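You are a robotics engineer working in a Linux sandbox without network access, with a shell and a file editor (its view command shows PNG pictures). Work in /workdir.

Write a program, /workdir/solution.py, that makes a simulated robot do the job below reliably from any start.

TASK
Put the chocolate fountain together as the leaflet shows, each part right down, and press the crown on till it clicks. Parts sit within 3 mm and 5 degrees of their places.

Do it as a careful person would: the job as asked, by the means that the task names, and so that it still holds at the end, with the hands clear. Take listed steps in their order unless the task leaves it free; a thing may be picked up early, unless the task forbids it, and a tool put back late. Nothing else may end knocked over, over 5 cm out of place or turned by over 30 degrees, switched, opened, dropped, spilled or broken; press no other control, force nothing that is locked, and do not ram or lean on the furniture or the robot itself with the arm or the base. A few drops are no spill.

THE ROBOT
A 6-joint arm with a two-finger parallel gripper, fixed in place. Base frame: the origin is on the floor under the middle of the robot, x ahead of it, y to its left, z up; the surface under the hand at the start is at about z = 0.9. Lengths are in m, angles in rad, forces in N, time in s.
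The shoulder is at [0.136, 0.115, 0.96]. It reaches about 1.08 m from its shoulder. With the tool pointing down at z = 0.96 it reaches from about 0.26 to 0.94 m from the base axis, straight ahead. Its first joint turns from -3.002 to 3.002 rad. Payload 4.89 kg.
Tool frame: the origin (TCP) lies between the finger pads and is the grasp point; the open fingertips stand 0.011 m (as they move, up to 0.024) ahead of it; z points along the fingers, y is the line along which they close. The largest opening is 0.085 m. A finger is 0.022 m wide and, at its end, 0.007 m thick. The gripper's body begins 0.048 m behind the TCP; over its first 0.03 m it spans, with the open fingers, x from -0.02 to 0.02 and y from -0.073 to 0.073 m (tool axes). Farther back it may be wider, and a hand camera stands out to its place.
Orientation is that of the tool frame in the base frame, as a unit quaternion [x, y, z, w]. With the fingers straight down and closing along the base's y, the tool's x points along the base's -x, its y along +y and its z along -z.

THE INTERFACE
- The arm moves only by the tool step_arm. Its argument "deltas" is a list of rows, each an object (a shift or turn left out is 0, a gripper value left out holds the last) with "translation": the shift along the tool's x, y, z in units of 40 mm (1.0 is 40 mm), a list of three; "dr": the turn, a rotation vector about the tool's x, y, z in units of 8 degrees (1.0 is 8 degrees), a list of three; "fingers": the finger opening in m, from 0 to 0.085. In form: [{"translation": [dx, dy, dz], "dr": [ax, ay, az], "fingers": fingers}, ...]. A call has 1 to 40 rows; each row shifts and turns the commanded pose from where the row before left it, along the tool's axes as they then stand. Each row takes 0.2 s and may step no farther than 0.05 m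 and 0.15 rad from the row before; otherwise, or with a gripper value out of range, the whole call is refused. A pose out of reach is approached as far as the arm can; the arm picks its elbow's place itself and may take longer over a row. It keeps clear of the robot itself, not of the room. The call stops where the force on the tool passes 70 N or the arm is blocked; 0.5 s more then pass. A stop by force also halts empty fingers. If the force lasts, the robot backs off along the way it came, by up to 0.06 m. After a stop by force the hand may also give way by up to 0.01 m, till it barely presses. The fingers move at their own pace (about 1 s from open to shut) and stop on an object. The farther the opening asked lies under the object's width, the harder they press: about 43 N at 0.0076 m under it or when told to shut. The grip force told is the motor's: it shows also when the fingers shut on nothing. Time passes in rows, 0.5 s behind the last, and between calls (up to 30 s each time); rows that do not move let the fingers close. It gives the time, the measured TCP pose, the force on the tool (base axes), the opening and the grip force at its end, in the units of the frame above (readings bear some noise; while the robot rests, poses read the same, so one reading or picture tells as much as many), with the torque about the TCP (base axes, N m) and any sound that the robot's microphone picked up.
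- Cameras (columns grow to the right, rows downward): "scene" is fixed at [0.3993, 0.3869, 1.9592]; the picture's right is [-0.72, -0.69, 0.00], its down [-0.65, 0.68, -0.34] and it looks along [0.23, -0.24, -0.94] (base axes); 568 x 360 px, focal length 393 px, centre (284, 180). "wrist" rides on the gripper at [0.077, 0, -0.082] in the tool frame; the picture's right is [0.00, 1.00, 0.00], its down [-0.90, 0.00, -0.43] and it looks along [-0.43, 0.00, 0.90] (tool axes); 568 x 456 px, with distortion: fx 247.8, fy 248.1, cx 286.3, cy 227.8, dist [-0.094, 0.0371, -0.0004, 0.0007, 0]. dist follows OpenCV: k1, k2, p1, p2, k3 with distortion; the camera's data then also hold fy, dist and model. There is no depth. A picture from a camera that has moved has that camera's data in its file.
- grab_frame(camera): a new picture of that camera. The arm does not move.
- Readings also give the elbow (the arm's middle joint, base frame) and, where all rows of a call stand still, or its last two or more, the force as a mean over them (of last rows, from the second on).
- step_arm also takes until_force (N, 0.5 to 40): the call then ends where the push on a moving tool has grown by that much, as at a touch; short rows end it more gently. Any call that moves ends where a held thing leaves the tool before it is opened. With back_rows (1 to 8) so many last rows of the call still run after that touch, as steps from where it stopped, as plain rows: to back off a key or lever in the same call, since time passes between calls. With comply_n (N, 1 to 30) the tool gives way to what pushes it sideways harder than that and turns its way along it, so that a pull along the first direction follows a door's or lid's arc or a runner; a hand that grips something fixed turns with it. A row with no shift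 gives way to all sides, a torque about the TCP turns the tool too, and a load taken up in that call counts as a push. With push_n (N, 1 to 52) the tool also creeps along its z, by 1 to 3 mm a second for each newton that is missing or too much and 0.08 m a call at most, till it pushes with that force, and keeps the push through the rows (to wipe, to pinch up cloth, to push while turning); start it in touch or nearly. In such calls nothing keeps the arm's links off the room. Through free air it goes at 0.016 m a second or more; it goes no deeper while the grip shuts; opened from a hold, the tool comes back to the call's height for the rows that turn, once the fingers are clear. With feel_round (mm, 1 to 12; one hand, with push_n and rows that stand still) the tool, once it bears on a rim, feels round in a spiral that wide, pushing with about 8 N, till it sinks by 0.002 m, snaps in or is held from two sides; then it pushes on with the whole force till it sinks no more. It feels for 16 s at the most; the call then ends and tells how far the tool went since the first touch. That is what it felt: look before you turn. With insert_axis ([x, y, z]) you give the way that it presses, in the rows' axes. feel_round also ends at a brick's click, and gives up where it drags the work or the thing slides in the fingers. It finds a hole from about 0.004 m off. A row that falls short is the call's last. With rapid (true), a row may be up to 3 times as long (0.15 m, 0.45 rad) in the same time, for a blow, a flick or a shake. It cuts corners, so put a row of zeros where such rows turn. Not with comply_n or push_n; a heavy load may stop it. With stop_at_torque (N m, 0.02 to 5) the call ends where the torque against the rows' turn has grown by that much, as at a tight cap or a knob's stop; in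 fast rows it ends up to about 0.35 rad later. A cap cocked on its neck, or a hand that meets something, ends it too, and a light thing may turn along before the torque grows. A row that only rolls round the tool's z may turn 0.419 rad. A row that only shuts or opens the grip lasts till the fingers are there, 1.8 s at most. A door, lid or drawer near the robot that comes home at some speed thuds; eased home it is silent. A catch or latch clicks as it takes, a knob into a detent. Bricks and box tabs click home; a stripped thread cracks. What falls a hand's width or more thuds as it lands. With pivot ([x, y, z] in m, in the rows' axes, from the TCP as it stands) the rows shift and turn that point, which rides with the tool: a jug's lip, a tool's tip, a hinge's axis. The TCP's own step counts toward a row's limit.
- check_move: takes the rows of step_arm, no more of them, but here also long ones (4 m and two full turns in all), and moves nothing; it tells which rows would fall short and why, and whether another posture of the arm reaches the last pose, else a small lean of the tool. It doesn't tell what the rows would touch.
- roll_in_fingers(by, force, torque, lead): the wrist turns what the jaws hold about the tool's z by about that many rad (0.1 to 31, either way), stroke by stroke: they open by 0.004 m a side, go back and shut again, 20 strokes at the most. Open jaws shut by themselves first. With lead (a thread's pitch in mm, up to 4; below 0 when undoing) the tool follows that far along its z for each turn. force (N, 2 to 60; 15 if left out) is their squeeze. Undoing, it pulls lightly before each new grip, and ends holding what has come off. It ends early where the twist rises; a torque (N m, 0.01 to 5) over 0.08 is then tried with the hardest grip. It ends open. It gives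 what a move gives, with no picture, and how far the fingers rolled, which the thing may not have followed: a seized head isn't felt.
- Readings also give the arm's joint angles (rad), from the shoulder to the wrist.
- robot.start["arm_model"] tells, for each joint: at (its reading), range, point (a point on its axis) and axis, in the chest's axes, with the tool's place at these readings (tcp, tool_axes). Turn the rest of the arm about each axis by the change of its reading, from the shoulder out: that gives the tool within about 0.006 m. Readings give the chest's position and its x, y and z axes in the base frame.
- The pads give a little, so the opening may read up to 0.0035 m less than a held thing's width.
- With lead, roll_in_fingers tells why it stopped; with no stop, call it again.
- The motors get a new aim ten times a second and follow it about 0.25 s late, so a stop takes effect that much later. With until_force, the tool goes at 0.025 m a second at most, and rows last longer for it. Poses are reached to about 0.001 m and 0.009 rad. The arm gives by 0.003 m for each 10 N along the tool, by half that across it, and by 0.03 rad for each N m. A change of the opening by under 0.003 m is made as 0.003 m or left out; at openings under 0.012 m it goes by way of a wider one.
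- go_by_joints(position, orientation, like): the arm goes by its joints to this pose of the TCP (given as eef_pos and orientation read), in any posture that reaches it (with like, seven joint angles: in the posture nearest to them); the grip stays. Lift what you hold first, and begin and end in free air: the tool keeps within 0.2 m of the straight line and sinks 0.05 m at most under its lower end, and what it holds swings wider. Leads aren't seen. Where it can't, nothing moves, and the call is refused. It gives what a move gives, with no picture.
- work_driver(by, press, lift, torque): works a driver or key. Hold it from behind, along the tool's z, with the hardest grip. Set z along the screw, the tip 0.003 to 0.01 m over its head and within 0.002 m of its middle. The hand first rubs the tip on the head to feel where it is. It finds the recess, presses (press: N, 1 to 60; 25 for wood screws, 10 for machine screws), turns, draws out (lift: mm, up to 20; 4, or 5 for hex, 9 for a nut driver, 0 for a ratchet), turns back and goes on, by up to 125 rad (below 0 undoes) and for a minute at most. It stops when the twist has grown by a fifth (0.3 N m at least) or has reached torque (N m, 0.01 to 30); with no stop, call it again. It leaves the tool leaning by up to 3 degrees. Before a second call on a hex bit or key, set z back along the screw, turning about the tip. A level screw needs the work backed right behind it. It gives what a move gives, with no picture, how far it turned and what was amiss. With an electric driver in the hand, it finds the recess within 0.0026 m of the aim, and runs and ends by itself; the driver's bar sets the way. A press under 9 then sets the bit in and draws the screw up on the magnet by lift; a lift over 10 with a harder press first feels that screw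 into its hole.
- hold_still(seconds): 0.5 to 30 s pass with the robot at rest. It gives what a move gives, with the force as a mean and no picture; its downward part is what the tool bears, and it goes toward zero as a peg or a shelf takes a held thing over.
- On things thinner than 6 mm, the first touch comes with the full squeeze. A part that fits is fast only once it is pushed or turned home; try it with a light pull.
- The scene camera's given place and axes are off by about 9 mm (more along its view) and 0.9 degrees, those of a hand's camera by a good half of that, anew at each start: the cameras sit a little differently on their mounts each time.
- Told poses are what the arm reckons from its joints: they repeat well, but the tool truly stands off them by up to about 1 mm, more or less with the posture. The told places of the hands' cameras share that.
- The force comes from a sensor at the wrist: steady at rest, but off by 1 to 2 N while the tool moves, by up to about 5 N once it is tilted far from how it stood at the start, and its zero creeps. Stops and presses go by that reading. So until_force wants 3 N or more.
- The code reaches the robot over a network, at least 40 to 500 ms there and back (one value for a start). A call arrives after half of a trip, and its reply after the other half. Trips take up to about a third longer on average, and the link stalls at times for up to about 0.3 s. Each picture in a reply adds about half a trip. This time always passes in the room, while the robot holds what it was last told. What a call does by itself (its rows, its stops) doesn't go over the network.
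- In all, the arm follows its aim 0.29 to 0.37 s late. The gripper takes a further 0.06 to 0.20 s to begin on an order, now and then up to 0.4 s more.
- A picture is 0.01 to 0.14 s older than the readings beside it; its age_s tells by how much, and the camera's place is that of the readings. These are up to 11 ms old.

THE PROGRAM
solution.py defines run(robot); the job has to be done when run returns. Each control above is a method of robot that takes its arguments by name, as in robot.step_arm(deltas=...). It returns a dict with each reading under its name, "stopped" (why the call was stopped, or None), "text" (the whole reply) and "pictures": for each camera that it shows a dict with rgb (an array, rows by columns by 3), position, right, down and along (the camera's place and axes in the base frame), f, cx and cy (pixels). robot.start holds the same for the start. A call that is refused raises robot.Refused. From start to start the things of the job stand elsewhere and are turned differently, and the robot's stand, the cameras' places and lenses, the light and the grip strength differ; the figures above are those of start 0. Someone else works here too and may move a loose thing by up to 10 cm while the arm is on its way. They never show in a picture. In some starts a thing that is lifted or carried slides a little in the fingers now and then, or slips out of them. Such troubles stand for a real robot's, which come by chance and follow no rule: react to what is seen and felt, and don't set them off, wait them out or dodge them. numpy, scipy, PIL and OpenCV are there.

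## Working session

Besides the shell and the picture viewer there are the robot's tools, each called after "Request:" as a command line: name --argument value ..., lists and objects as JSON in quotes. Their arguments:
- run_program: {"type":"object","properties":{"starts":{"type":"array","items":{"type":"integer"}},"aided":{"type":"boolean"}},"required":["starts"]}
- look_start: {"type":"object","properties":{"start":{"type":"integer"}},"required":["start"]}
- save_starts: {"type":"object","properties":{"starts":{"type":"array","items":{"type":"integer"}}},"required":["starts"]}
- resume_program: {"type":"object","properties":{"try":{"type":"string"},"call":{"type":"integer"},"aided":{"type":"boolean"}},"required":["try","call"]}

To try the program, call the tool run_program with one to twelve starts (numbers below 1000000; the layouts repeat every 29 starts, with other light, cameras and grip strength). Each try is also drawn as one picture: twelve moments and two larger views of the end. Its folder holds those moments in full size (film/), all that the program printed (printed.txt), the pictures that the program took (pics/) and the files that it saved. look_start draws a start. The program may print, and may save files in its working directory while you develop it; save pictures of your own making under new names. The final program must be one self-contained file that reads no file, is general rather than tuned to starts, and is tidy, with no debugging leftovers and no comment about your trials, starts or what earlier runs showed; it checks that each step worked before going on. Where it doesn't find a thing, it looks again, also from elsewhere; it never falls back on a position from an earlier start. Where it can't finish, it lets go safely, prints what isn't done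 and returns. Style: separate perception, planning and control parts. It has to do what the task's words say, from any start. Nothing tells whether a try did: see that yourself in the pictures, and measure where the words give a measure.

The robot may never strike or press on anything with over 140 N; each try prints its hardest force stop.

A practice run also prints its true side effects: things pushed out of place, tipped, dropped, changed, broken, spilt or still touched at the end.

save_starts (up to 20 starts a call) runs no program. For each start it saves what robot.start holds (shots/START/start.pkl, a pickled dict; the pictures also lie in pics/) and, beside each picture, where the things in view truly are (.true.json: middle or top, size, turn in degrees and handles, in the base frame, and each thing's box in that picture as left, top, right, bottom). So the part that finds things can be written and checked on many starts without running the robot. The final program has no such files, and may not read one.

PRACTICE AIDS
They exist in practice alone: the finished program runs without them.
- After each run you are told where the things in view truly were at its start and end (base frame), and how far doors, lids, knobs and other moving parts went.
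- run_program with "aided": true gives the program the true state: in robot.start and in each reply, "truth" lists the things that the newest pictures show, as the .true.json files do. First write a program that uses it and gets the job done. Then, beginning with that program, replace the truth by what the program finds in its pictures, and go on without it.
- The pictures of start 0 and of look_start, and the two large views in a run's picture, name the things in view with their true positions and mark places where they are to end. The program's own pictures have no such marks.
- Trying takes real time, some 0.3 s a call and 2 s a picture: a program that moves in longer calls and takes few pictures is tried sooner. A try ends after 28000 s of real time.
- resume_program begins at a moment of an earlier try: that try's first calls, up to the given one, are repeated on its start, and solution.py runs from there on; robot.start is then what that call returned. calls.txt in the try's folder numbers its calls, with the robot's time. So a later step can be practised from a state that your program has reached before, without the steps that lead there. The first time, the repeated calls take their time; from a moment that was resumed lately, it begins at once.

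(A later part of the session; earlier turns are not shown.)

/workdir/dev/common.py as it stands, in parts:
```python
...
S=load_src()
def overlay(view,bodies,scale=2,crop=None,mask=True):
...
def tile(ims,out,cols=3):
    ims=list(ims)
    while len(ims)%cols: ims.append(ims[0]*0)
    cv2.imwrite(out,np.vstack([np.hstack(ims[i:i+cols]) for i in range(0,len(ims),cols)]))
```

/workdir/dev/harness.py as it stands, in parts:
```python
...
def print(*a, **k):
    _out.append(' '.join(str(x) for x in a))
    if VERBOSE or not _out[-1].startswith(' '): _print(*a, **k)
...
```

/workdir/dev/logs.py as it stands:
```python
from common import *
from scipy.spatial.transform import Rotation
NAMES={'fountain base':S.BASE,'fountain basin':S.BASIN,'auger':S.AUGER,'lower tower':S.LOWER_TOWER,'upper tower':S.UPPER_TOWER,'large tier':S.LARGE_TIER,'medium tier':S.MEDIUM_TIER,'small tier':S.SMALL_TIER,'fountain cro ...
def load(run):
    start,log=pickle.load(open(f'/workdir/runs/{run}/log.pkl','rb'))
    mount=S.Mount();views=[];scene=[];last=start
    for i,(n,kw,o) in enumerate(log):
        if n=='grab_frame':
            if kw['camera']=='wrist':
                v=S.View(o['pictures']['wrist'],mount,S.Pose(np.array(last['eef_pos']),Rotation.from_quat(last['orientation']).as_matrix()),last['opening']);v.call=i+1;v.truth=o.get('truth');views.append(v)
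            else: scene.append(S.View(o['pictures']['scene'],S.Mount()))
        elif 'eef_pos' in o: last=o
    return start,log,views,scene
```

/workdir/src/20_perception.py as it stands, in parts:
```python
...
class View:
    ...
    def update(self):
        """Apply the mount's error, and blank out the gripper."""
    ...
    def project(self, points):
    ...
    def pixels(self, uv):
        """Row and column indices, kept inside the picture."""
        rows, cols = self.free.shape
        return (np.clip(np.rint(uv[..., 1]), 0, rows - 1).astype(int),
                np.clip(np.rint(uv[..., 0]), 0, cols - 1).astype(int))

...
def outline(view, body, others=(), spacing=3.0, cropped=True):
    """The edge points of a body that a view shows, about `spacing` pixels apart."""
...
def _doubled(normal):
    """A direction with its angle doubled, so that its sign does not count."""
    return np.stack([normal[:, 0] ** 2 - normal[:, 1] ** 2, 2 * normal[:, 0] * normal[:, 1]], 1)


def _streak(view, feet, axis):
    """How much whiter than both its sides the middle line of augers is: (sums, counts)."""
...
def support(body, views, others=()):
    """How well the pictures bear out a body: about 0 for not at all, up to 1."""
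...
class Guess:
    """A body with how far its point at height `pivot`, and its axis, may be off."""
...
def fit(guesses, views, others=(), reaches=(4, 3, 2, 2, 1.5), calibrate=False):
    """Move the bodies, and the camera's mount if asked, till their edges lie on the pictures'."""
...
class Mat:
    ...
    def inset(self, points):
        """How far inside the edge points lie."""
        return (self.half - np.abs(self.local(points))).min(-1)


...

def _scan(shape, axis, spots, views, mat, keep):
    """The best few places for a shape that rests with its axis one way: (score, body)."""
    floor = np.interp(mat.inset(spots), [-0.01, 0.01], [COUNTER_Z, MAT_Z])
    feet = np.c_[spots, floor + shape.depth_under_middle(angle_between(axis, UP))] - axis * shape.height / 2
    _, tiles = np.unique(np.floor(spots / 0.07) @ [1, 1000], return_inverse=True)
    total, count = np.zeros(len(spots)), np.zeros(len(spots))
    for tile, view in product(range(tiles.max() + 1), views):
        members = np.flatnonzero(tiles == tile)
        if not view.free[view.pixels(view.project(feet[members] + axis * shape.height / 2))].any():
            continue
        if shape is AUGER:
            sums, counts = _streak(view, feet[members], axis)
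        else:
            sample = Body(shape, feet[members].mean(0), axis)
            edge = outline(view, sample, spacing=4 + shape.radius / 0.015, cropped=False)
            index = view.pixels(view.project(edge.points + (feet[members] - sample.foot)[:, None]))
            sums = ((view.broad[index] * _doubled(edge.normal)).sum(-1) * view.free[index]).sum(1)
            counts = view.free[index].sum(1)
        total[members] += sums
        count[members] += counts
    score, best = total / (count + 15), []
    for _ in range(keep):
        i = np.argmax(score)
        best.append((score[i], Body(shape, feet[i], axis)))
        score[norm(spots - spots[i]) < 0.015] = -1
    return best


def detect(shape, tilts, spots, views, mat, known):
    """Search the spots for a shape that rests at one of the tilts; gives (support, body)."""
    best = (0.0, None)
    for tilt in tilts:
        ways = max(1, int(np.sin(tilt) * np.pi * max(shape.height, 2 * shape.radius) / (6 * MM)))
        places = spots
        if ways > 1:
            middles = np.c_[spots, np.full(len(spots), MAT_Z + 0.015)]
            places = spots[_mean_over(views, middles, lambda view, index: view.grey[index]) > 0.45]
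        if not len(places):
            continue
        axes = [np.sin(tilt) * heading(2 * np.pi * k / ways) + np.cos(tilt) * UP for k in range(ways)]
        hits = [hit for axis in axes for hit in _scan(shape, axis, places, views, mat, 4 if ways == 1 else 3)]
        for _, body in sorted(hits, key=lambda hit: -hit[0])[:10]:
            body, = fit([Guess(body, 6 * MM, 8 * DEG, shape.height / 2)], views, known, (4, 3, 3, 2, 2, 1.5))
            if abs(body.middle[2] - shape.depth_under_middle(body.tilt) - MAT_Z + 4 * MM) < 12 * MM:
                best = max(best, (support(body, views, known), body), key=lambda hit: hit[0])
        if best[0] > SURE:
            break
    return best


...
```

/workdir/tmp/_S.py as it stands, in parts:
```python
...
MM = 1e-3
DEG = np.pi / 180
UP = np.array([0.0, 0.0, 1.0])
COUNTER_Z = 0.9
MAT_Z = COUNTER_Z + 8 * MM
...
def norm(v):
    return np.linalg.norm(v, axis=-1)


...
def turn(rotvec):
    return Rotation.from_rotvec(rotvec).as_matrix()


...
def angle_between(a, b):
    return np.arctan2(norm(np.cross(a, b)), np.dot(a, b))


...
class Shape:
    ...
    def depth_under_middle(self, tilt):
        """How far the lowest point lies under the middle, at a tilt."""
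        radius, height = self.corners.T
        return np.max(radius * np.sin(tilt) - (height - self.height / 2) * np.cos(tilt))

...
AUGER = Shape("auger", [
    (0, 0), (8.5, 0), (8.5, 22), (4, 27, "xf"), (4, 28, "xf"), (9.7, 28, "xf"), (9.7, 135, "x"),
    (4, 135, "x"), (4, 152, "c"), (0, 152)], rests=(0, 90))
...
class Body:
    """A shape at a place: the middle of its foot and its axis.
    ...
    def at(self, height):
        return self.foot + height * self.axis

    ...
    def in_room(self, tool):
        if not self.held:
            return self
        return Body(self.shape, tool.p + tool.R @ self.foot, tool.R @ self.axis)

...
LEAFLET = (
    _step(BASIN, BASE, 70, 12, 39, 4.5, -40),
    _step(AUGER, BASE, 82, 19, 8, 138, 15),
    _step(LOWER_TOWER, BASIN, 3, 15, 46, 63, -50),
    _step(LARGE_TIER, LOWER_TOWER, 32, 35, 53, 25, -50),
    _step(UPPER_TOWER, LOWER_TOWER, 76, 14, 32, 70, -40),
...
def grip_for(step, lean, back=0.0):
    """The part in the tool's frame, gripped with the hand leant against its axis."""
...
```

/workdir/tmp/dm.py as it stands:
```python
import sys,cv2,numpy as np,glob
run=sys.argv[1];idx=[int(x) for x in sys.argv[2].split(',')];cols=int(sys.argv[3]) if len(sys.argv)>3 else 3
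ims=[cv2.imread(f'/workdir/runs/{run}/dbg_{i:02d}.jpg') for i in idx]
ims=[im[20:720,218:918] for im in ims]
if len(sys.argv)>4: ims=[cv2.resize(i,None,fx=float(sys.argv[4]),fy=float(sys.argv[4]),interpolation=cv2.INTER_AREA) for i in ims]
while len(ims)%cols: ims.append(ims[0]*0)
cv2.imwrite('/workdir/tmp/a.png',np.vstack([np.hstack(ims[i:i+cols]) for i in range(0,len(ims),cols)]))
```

View /workdir/tmp/a.png

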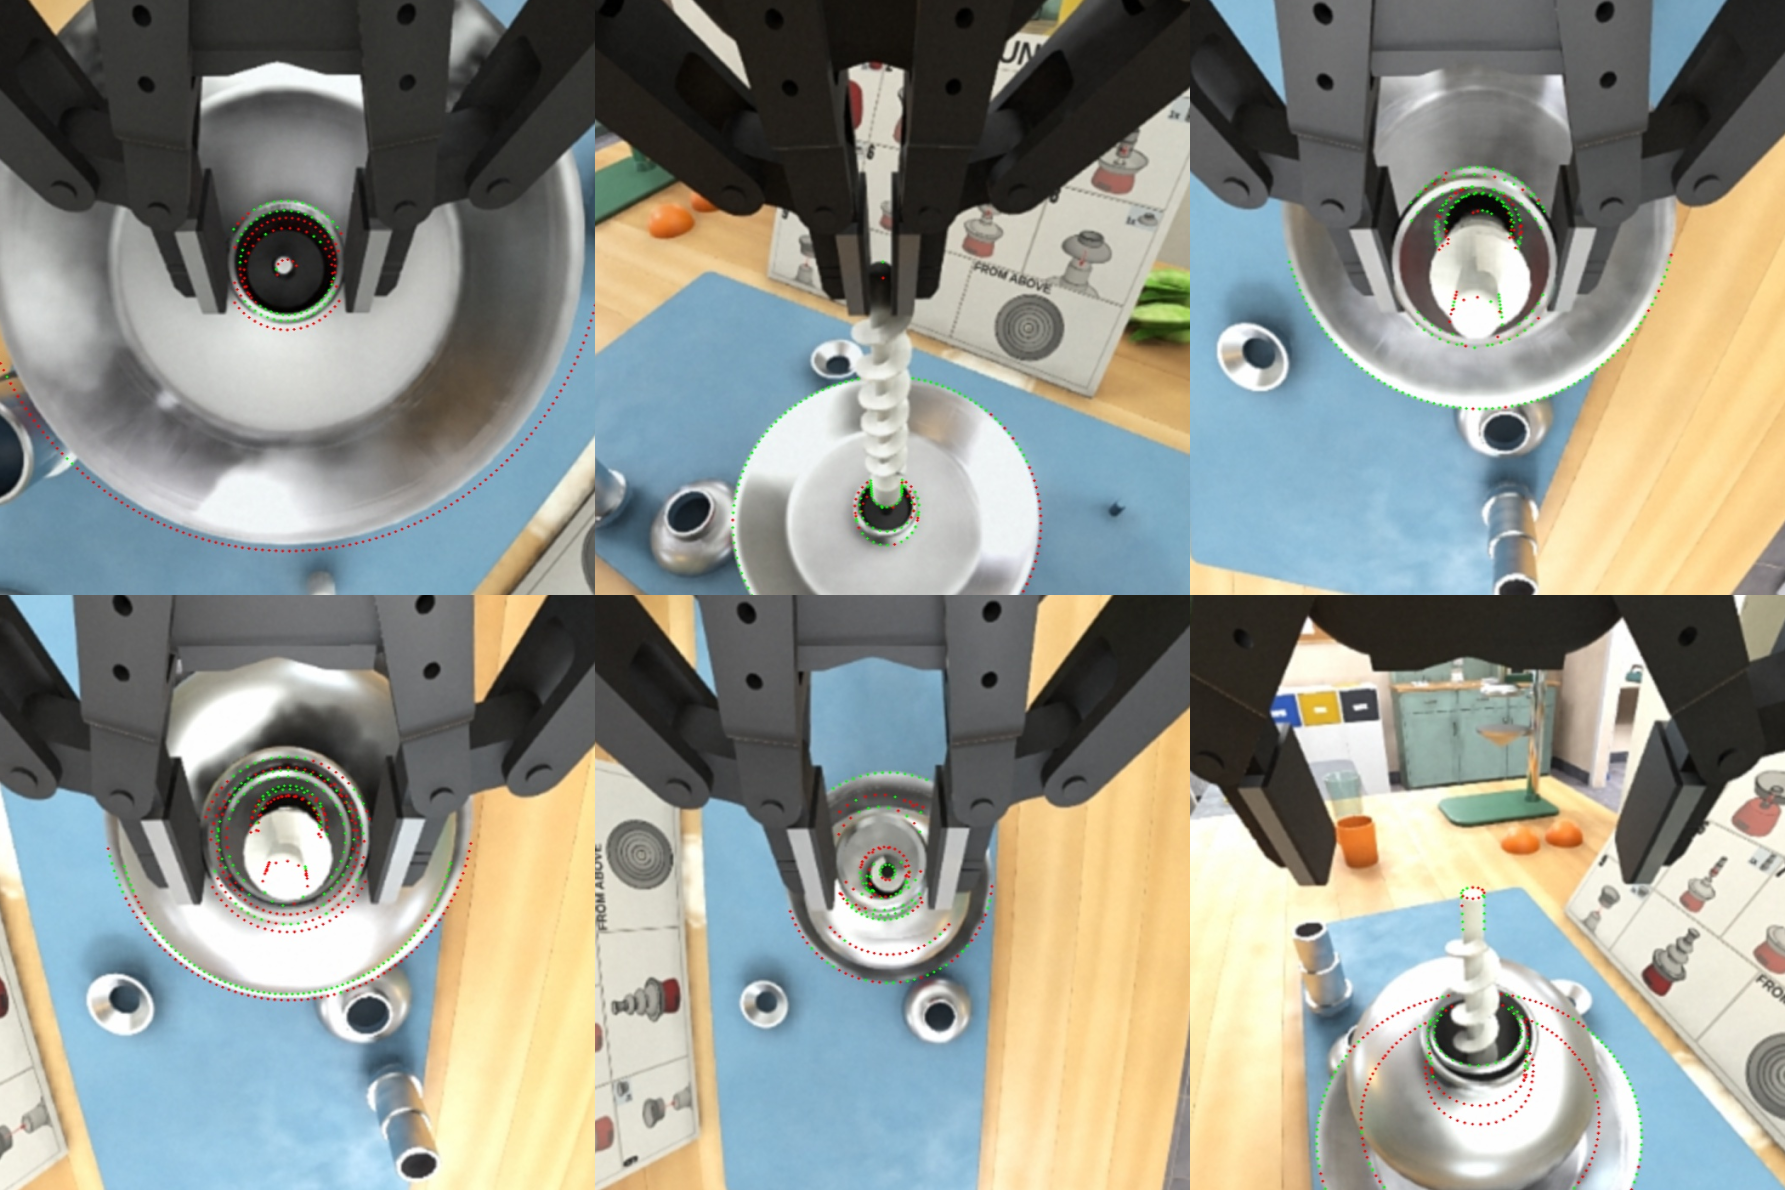

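```bash
cd /workdir/dev; cat > t8.py <<'E'
from logs import *
start,log,views,scene=load('009_start4')
for i,(n,kw,o) in enumerate(log):
    if 105<=i+1<=136:
        tr={t['name']:t for t in o.get('truth') or []}
        print(i+1,n,{k:v for k,v in kw.items() if k!='deltas'},o.get('eef_pos'),o.get('contact_force'),[(k[:5],t['centre'],t['tilt']) for k,t in tr.items() if k in('large tier','lower tower','auger')] if n=='grab_frame' else '')
print(log[110][2]['text'])
ims=[overlay(v,[],3,(184,150,384,350),False) for v in views if 112<v.call<122]
tile(ims,'/workdir/tmp/a.png',3)
E
python3 t8.py
```

```text
105 step_arm {} [0.7137, 0.245, 1.2016] [1.5, 0.8, -1.2] 
106 grab_frame {'camera': 'wrist'} None None [('auger', [0.713, 0.249, 1.066], 0), ('lower', [0.714, 0.249, 1.026], 0), ('large', [0.714, 0.247, 1.171], 0)]
107 step_arm {} [0.7133, 0.2448, 1.1971] [2.1, 0.8, -1.4] 
108 step_arm {'until_force': 5} [0.7133, 0.2453, 1.0981] [2.4, 1.1, -1.3] 
109 grab_frame {'camera': 'wrist'} None None [('auger', [0.713, 0.249, 1.066], 0), ('lower', [0.714, 0.249, 1.026], 0), ('large', [0.714, 0.249, 1.068], 3)]
110 step_arm {} [0.714, 0.2435, 1.098] [2.2, 0.6, -1.3] 
111 step_arm {'until_force': 8} [0.7141, 0.2436, 1.0874] [2.1, 1.2, 0.1] 
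112 step_arm {} [0.7141, 0.2436, 1.0874] [2.3, 0.4, -0.7] 
113 step_arm {} [0.7144, 0.2431, 1.213] [1.9, 0.7, -1.2] 
114 step_arm {} [0.7144, 0.2431, 1.2132] [1.9, 0.7, -0.8] 
115 step_arm {} [0.7081, 0.2311, 1.1707] [1.3, 0.2, -0.1] 
116 grab_frame {'camera': 'wrist'} None None [('auger', [0.713, 0.249, 1.066], 0), ('lower', [0.714, 0.249, 1.026], 0), ('large', [0.714, 0.251, 1.058], 17)]
117 step_arm {} [0.6979, 0.258, 1.1713] [0.2, -0.1, 0.7] 
118 grab_frame {'camera': 'wrist'} None None [('auger', [0.713, 0.249, 1.066], 0), ('lower', [0.714, 0.249, 1.026], 0), ('large', [0.714, 0.251, 1.058], 17)]
119 step_arm {} [0.6292, 0.4691, 1.1537] [1.7, 0.1, -0.8] 
120 step_arm {} [0.6276, 0.4686, 1.1545] [1.0, -0.5, -0.3] 
121 grab_frame {'camera': 'wrist'} None None [('auger', [0.713, 0.249, 1.066], 0), ('lower', [0.714, 0.249, 1.026], 0), ('large', [0.714, 0.251, 1.058], 17)]
122 step_arm {} [0.6274, 0.4686, 1.1546] [0.9, -1.0, -0.5] 
123 step_arm {} [0.6319, 0.4652, 1.0566] [2.0, -1.3, 0.0] 
124 grab_frame {'camera': 'wrist'} None None [('auger', [0.713, 0.249, 1.066], 0), ('lower', [0.714, 0.249, 1.026], 0), ('large', [0.714, 0.251, 1.058], 17)]
125 step_arm {} [0.6316, 0.4651, 1.0513] [1.2, -0.1, -0.8] 
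126 step_arm {'until_force': 5} [0.6319, 0.4651, 1.0043] [1.7, -0.9, -0.5] 
127 step_arm {} [0.6318, 0.465, 1.0045] [1.6, -1.1, -0.6] 
128 step_arm {} [0.6317, 0.4651, 1.0385] [1.3, -0.5, -1.8] 
129 grab_frame {'camera': 'wrist'} None None [('auger', [0.713, 0.249, 1.066], 0), ('lower', [0.714, 0.249, 1.026], 0), ('large', [0.714, 0.251, 1.058], 17)]
130 step_arm {} [0.713, 0.2441, 1.2522] [1.9, 0.4, -1.0] 
131 step_arm {} [0.714, 0.2458, 1.2517] [1.9, 0.0, -1.7] 
132 grab_frame {'camera': 'wrist'} None None [('auger', [0.713, 0.249, 1.066], 0), ('lower', [0.714, 0.249, 1.026], 0), ('large', [0.714, 0.251, 1.058], 17)]
133 step_arm {} [0.7137, 0.2456, 1.2507] [2.0, -0.2, -1.5] 
134 step_arm {'until_force': 5} [0.7141, 0.2463, 1.1914] [1.7, -0.1, 0.2] 
clock: 214.0
eef_pos: [0.7141, 0.2436, 1.0874]
orientation: [0.65, 0.641, 0.287, -0.29]
contact_force: [2.1, 1.2, 0.1]
ft_torque: [0.02, 0.25, 0.26]
opening: 0.0528
gripper_force: 31.8
joint angles: [-0.108, 0.393, 0.0, 1.415, 1.691, 0.738, 1.426]
elbow: [0.2219, -0.0109, 1.3529]
joints allow a turn about the tool's z of: [1.571, -4.363]
chest position: [-0.0001, -0.0001, 0.9602]
chest axes: [[1.0, 0.0, 0.0], [0.0, 1.0, 0.0], [0.0, 0.0, 1.0]]
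stopped in row 2: the force on the tool changed by as much as was asked; the commanded pose now lies on the row's line, as far along as the tool got
```

View /workdir/tmp/a.png

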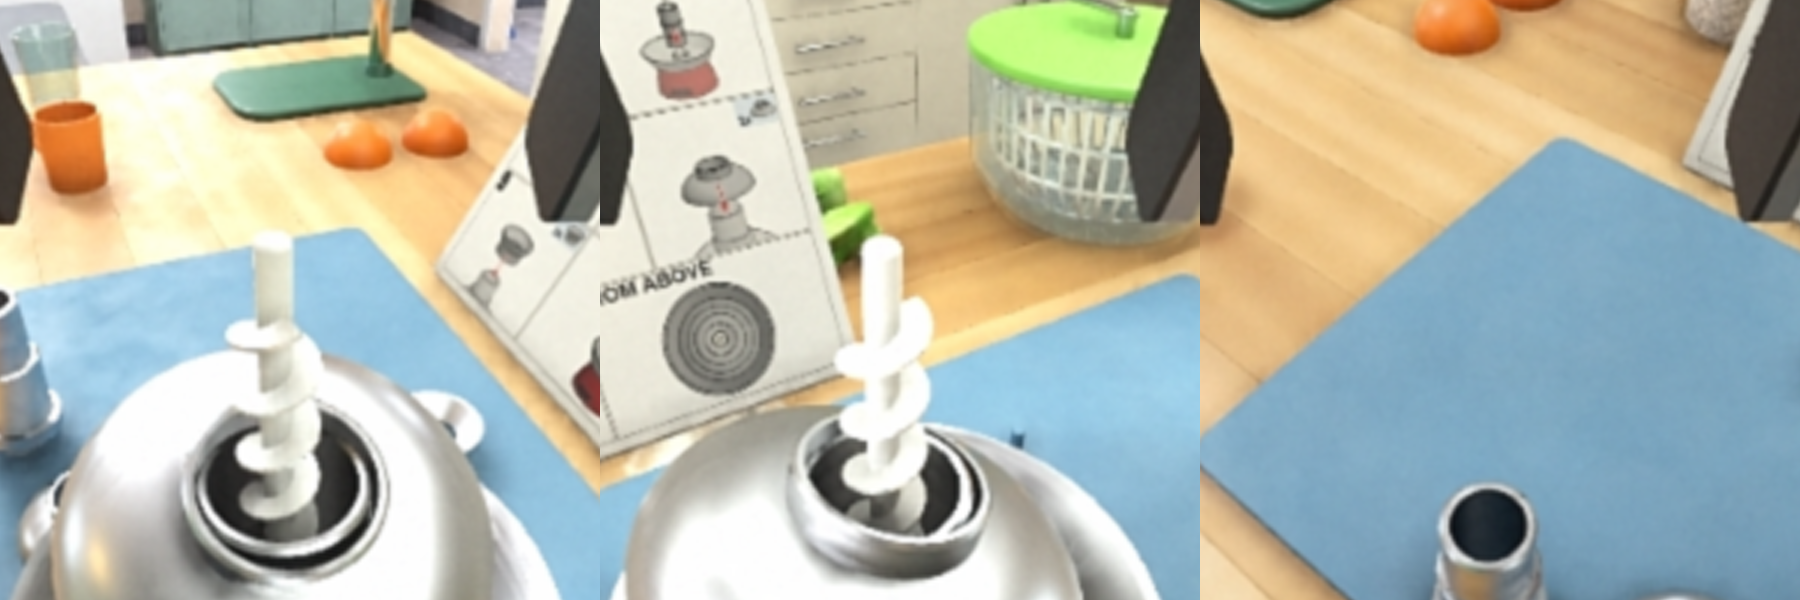

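```bash
cd /workdir/dev; cat > t8.py <<'E'
from logs import *
start,log,views,scene=load('009_start4')
for i,(n,kw,o) in enumerate(log):
    if 23<=i+1<=40:
        tr={t['name']:t for t in o.get('truth') or []}
        print(i+1,n,{k:v for k,v in kw.items() if k!='deltas'},o.get('eef_pos'),o.get('contact_force'),[(k[:14],t['centre'],t['tilt']) for k,t in tr.items() if k in('fountain basin','fountain base')] if n=='grab_frame' else '')
E
python3 t8.py; cd ..; python3 tmp/dm.py 009_start4 0,1,12,13,16,4 3 0.85
```

```text
23 step_arm {} [0.7258, 0.6303, 0.9869] [0.0, 1.0, 0.3] 
24 step_arm {'until_force': 5} [0.7259, 0.6303, 0.9372] [-0.3, 0.8, 1.4] 
25 step_arm {} [0.7259, 0.6301, 0.9375] [-0.1, 1.1, 1.3] 
26 step_arm {} [0.7263, 0.6299, 0.9719] [0.5, 0.8, -1.7] 
27 grab_frame {'camera': 'wrist'} None None [('fountain base', [0.713, 0.249, 0.958], 0), ('fountain basin', [0.731, 0.628, 0.96], 0)]
28 step_arm {} [0.711, 0.2544, 1.0512] [-0.5, -0.2, -0.5] 
29 grab_frame {'camera': 'wrist'} None None [('fountain base', [0.713, 0.249, 0.958], 0), ('fountain basin', [0.713, 0.251, 1.031], 1)]
30 step_arm {} [0.7101, 0.2546, 1.0495] [0.1, -0.7, -0.6] 
31 step_arm {'until_force': 5} [0.7106, 0.2551, 1.025] [-0.1, 0.1, -1.0] 
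32 grab_frame {'camera': 'wrist'} None None [('fountain base', [0.713, 0.249, 0.958], 0), ('fountain basin', [0.713, 0.251, 1.005], 2)]
33 step_arm {} [0.71, 0.2555, 1.0235] [-1.2, -0.6, 0.1] 
34 step_arm {'until_force': 8} [0.7102, 0.2553, 1.0148] [-0.6, -0.5, 0.4] 
35 step_arm {} [0.7103, 0.2553, 1.0148] [-0.2, 0.2, 1.3] 
36 step_arm {} [0.7107, 0.2552, 1.0673] [0.1, -0.9, -0.2] 
37 step_arm {} [0.7108, 0.2552, 1.0673] [0.3, -0.6, -0.2] 
38 step_arm {} [0.7088, 0.232, 1.1362] [0.2, 0.5, -0.8] 
39 step_arm {} [0.7078, 0.2318, 1.1351] [0.3, 0.5, -0.6] 
40 grab_frame {'camera': 'wrist'} None None [('fountain base', [0.713, 0.249, 0.958], 0), ('fountain basin', [0.713, 0.25, 0.995], 0)]
```

View /workdir/tmp/a.png

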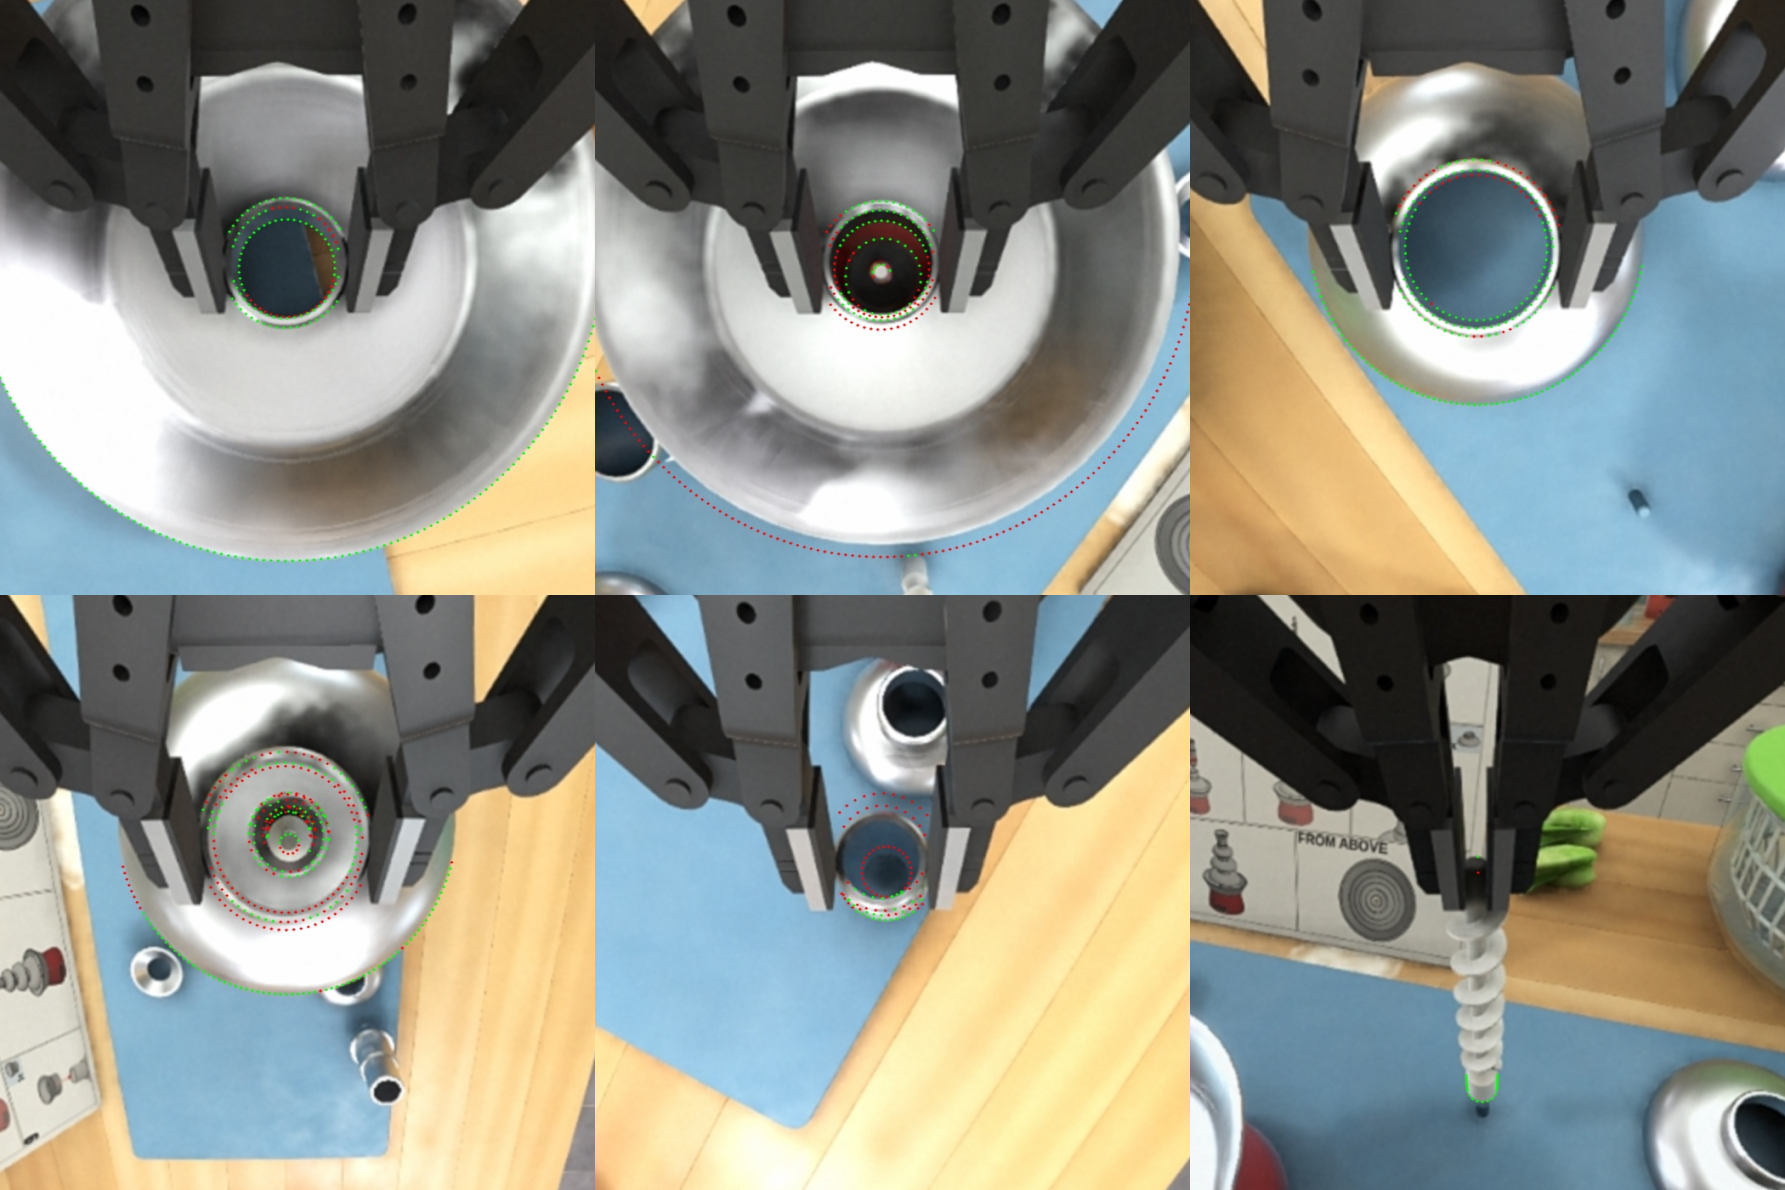

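```bash
cd /workdir/dev; cat > t8.py <<'E'
from logs import *
start,log,views,scene=load('009_start4')
V={v.call:v for v in views}
for v in views:
    if v.opening<.06 and v.call>20:
        tr=min((t for t in v.truth if t['name'] in NAMES),key=lambda t:S.norm(np.array(t['centre'])-v.tool.p))
        print(v.call,tr['name'],((np.array(tr['centre'])-v.tool.p)@v.tool.R*1e3).round(1),tr['tilt'],round(v.opening*1e3,1))
ims=[overlay(V[c],[],4,(214,225,364,375),False) for c in (80,83,129,132,124,106)]
tile(ims,'/workdir/tmp/a.png',3)
E
python3 t8.py
```

```text
22 fountain basin [-34.3   0.8  59. ] 0 55.1
27 fountain basin [-2.6  0.5 12.7] 0 38.3
29 fountain basin [-8.3 -0.1 18.9] 1 37.7
32 fountain basin [-8.  -0.1 18.9] 2 37.7
47 auger [ 29.3  -1.3 123.4] 0 24.1
52 auger [19.4 -0.2 86.1] 0 7.5
54 auger [19.4 -0.6 85.5] 0 7.5
57 auger [19.4 -0.  85.9] 0 7.5
77 lower tower [-25.7  -0.5  30.2] 0 44.4
80 lower tower [-26.3  -0.4  30.7] 0 44.4
83 auger [-11.2  -1.1  16.1] 0 44.4
103 large tier [-17.7  -0.4  24.1] 0 52.8
106 large tier [-20.2   0.4  23.1] 0 52.8
109 large tier [-19.8   0.6  23. ] 3 52.8
124 upper tower [-53.3  -0.8  84.3] 0 48.4
129 upper tower [-36.6  -0.6  60.4] 0 30.4
132 upper tower [-36.7  -0.6  61.9] 1 30.4
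```

View /workdir/tmp/a.png

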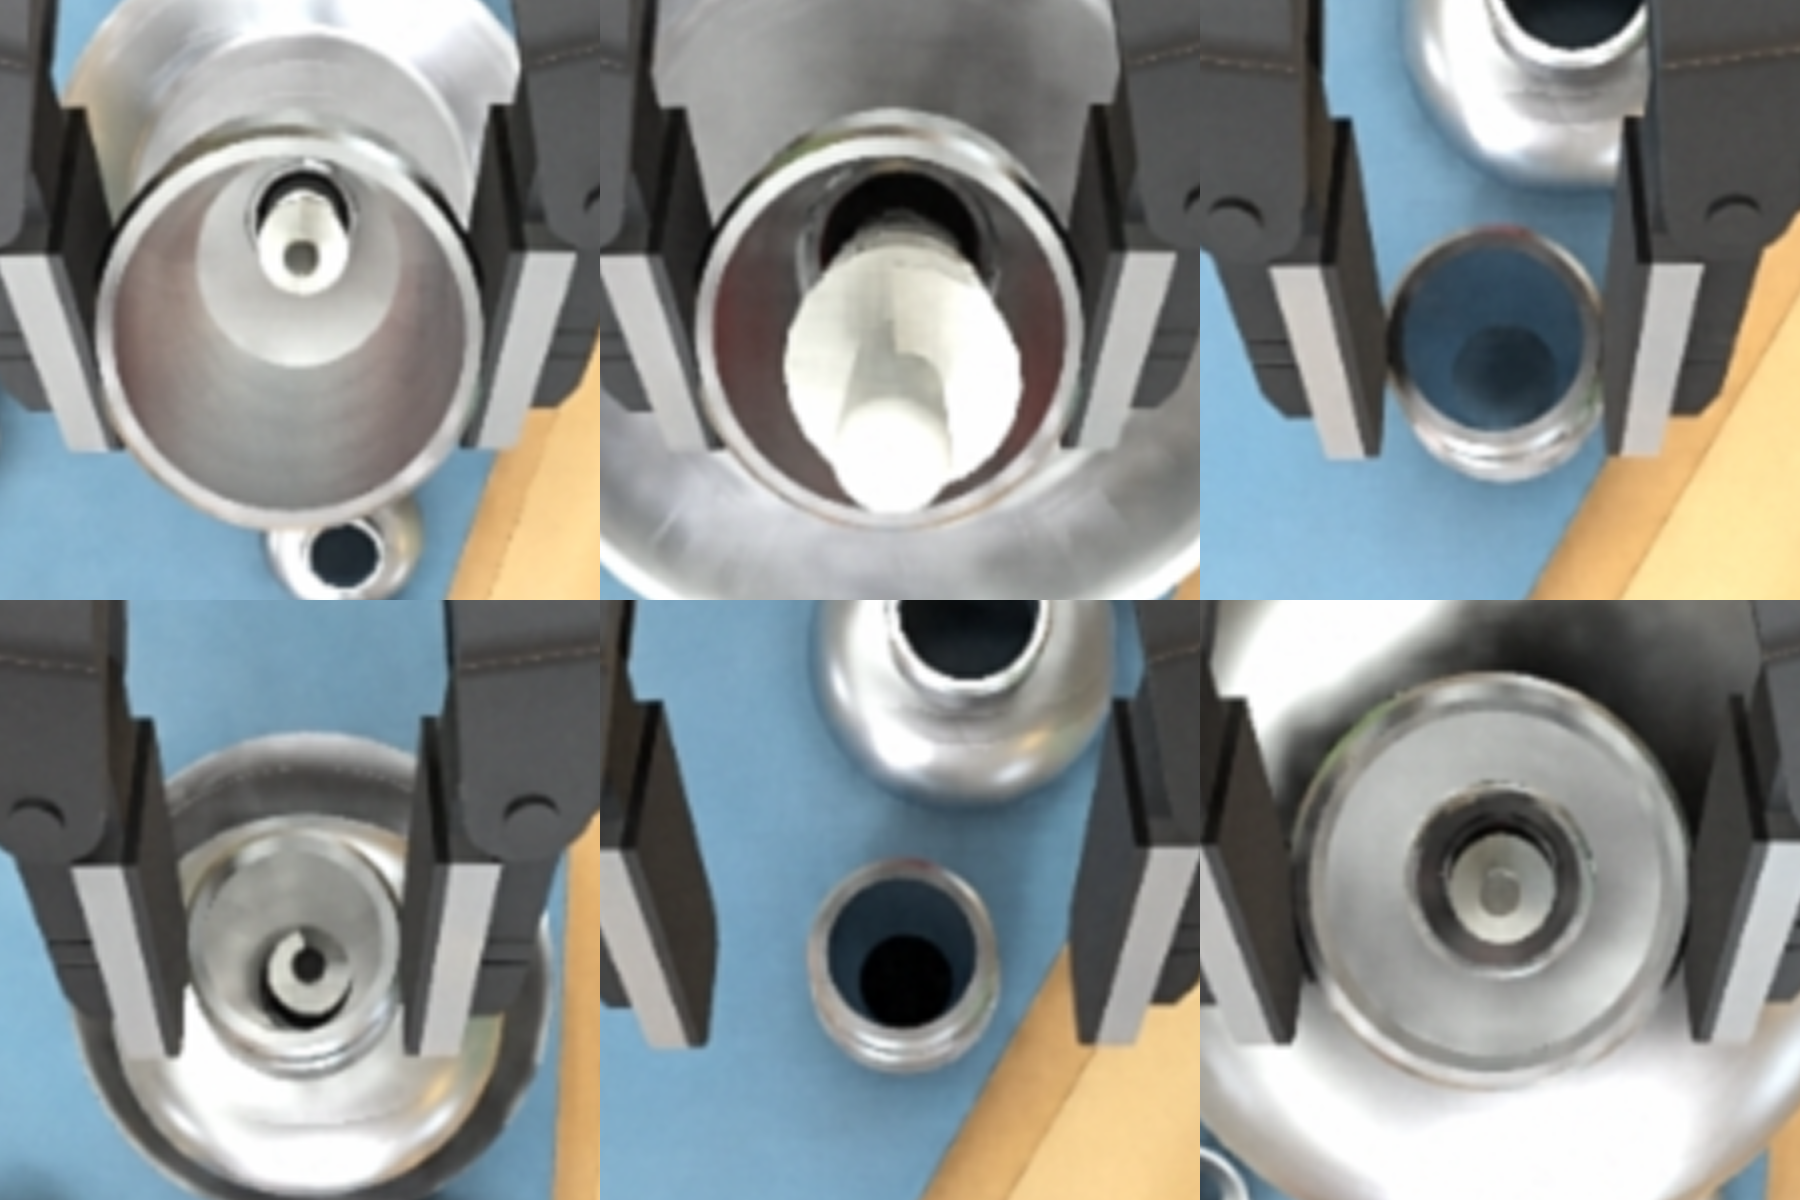

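```bash
cd /workdir; python3 - <<'E'
p='src/20_perception.py';s=open(p).read()
a=s.index('def _scan(');b=s.index('def detect(')
s=s[:a]+'''def _evidence(view, shape, axis, feet):
    """A quick, coarse support for a shape at many places close together: (sums, counts)."""
    if shape is AUGER:
        return _streak(view, feet, axis)
    sample = Body(shape, feet.mean(0), axis)
    edge = outline(view, sample, spacing=4 + shape.radius / 0.015, cropped=False)
    index = view.pixels(view.project(edge.points + (feet - sample.foot)[:, None]))
    return ((view.broad[index] * _doubled(edge.normal)).sum(-1) * view.free[index]).sum(1), view.free[index].sum(1)


def _scan(shape, axis, spots, views, mat, keep):
    """The best few places for a shape that rests with its axis one way: (score, body)."""
    floor = np.interp(mat.inset(spots), [-0.01, 0.01], [COUNTER_Z, MAT_Z])
    feet = np.c_[spots, floor + shape.depth_under_middle(angle_between(axis, UP))] - axis * shape.height / 2
    _, tiles = np.unique(np.floor(spots / 0.07) @ [1, 1000], return_inverse=True)
    total, count = np.zeros(len(spots)), np.zeros(len(spots))
    for tile, view in product(range(tiles.max() + 1), views):
        members = np.flatnonzero(tiles == tile)
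        if view.free[view.pixels(view.project(feet[members] + axis * shape.height / 2))].any():
            sums, counts = _evidence(view, shape, axis, feet[members])
            total[members] += sums
            count[members] += counts
    score, best = total / (count + 15), []
    for _ in range(keep):
        i = np.argmax(score)
        best.append((score[i], Body(shape, feet[i], axis)))
        score[norm(spots - spots[i]) < 0.015] = -1
    return best


'''+s[b:]
s+='''

def find_in_hand(held, pivot, views, others):
    """Where a part is between the pads, in which it may have slid and turned: (support, body)."""
    view, shape = views[-1], held.shape
    side = np.cross([0, 1, 0], held.axis)
    slides = np.array([a * held.axis + b * side for a, b in product(np.arange(-32, 9, 2), np.arange(-9, 10))]) * MM
    points = held.at(pivot) + slides[slides @ held.axis > pivot - shape.height - 8 * MM]
    hits = []
    for tilt in np.arange(-20 * DEG, 20 * DEG, 1.2 * MM / max(pivot, 30 * MM)):
        axis = turn([0, tilt, 0]) @ held.axis
        feet = points - pivot * axis
        sums, counts = _evidence(view, shape, view.tool.R @ axis, view.tool.p + feet @ view.tool.R.T)
        score = sums / (counts + 15)
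        hits += [(score[i], Body(shape, feet[i], axis, held=True)) for i in np.argsort(-score)[:2]]
    best = (-1.0, None)
    for body in [held] + [body for _, body in sorted(hits, key=lambda hit: -hit[0])[:10]]:
        guess = Guess(body, np.array([1.5, 0.5, 1.5]) * MM, np.array([1.5, 0.5, 1.5]) * DEG, pivot)
        found, = fit([guess], views, others, (3, 2, 2, 1.5, 1.5))
        score = support(found, views, others) + 0.04 * (body is held)
        if DEBUG_HAND: print(round(score, 2), (found.middle * 1e3).round(1), round(np.arctan2(found.axis[0], -found.axis[2]) / DEG, 1))  # dbg
        best = max(best, (score, found), key=lambda hit: hit[0])
    return best
DEBUG_HAND = False  # dbg
'''
open(p,'w').write(s)
E
cd dev; cat > t9.py <<'E'
from logs import *
import time
start,log,views,scene=load('009_start4')
views[0].mount.error=np.array([-1.86,-2.03,-6.69,-0.56,0.09,0.24])/[1e3,1e3,1e3,57.3,57.3,57.3]
for v in views: v.update()
V={v.call:v for v in views}
ims=[]
for k,lean,calls in [(0,-35,(27,29,32)),(1,15,(52,54,57)),(2,-50,(77,80,83)),(3,-45,(103,106,109)),(4,-35,(129,132))]:
    step=S.LEAFLET[k];held=S.grip_for(step,lean*S.DEG)
    for c in calls:
        v=V[c];tr=[t for t in v.truth if NAMES.get(t['name']) is step.shape][0]
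        S.DEBUG_HAND=c in(106,132)
        t=time.time();s,held=S.find_in_hand(held,step.low+5e-3,[v],[])
        print(c,step.shape.name,round(s,2),'err',(held.in_room(v.tool).middle-tr['centre'])*1e3,'tilt',round(held.in_room(v.tool).tilt/S.DEG,1),tr['tilt'],'hand',held.middle*1e3,round(np.arctan2(held.axis[0],-held.axis[2])/S.DEG,1),round(time.time()-t,1))
E
python3 t9.py
```

```text
27 basin 0.93 err [ 0.15  0.34 -1.03] tilt 0.2 0 hand [-3.15  0.13 13.54] 34.6 0.3
29 basin 0.89 err [-0.26  0.22 -0.46] tilt 1.3 1 hand [-8.78 -0.04 19.05] 33.5 0.3
32 basin 0.88 err [-0.59  0.18 -0.86] tilt 2.5 2 hand [-8.89  0.32 19.36] 33.9 0.3
52 auger 0.67 err [-0.48 -0.04  0.39] tilt 0.3 0 hand [19.78 -0.15 85.63] -15.0 0.2
54 auger 0.35 err [-0.67  0.14 -0.42] tilt 0.2 0 hand [20.   -0.13 85.75] -15.0 0.2
57 auger 0.39 err [-0.37 -0.09  0.23] tilt 0.0 0 hand [19.73  0.06 85.58] -14.8 0.2
77 lower tower 0.88 err [ 1.17  0.57 -0.93] tilt 0.1 0 hand [-26.26   0.79  30.95] 49.8 0.3
80 lower tower 0.87 err [1.   0.45 0.09] tilt 0.1 0 hand [-26.14   0.68  30.74] 49.7 0.3
83 lower tower 0.67 err [0.27 0.13 0.24] tilt 0.2 0 hand [-25.98   0.7   30.85] 50.0 0.3
103 large tier 0.91 err [ 0.58 -0.36 -0.95] tilt 0.1 0 hand [-18.35   0.26  24.72] 45.0 0.3
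0.58 [-18.2   0.5  24.5] 47.5
0.81 [-20.1   0.5  23. ] 45.0
0.81 [-20.1   0.5  22.9] 45.2
0.71 [-20.4   0.4  22.3] 48.4
0.8 [-20.1   0.5  23. ] 45.0
0.81 [-20.2   0.5  23.1] 45.0
0.7 [-18.1   0.5  21.1] 51.4
0.7 [-18.5   0.6  21.5] 51.2
0.81 [-20.1   0.5  23.1] 45.0
0.8 [-20.5   0.5  23.4] 44.5
0.81 [-20.2   0.5  23.1] 44.9
106 large tier 0.81 err [0.1  0.02 0.18] tilt 0.3 0 hand [-20.07   0.51  22.95] 45.2 0.3
109 large tier 0.81 err [ 0.3  -0.35 -0.57] tilt 2.6 3 hand [-20.41   0.89  23.15] 45.1 0.3
129 upper tower 0.7 err [ 0.38  0.93 -1.68] tilt 0.5 0 hand [-37.07   0.18  62.16] 34.7 0.3
0.82 [-37.7   0.2  62.7] 35.0
0.77 [-37.4   0.2  62.3] 35.0
0.67 [-33.4   0.4  56.3] 34.9
0.64 [-36.1   0.5  59.4] 34.1
0.78 [-37.7   0.2  62.7] 35.0
0.66 [-32.4   0.4  56.1] 36.5
0.7 [-33.2   0.4  57.2] 36.3
0.65 [-36.9   0.5  60.3] 33.9
0.65 [-36.3   0.5  59.6] 33.9
0.59 [-39.3   0.4  67.3] 37.0
0.61 [-40.2   0.3  68.6] 36.9
132 upper tower 0.82 err [ 0.8  -0.38 -1.24] tilt 0.8 1 hand [-37.7    0.2   62.71] 35.0 0.3
```

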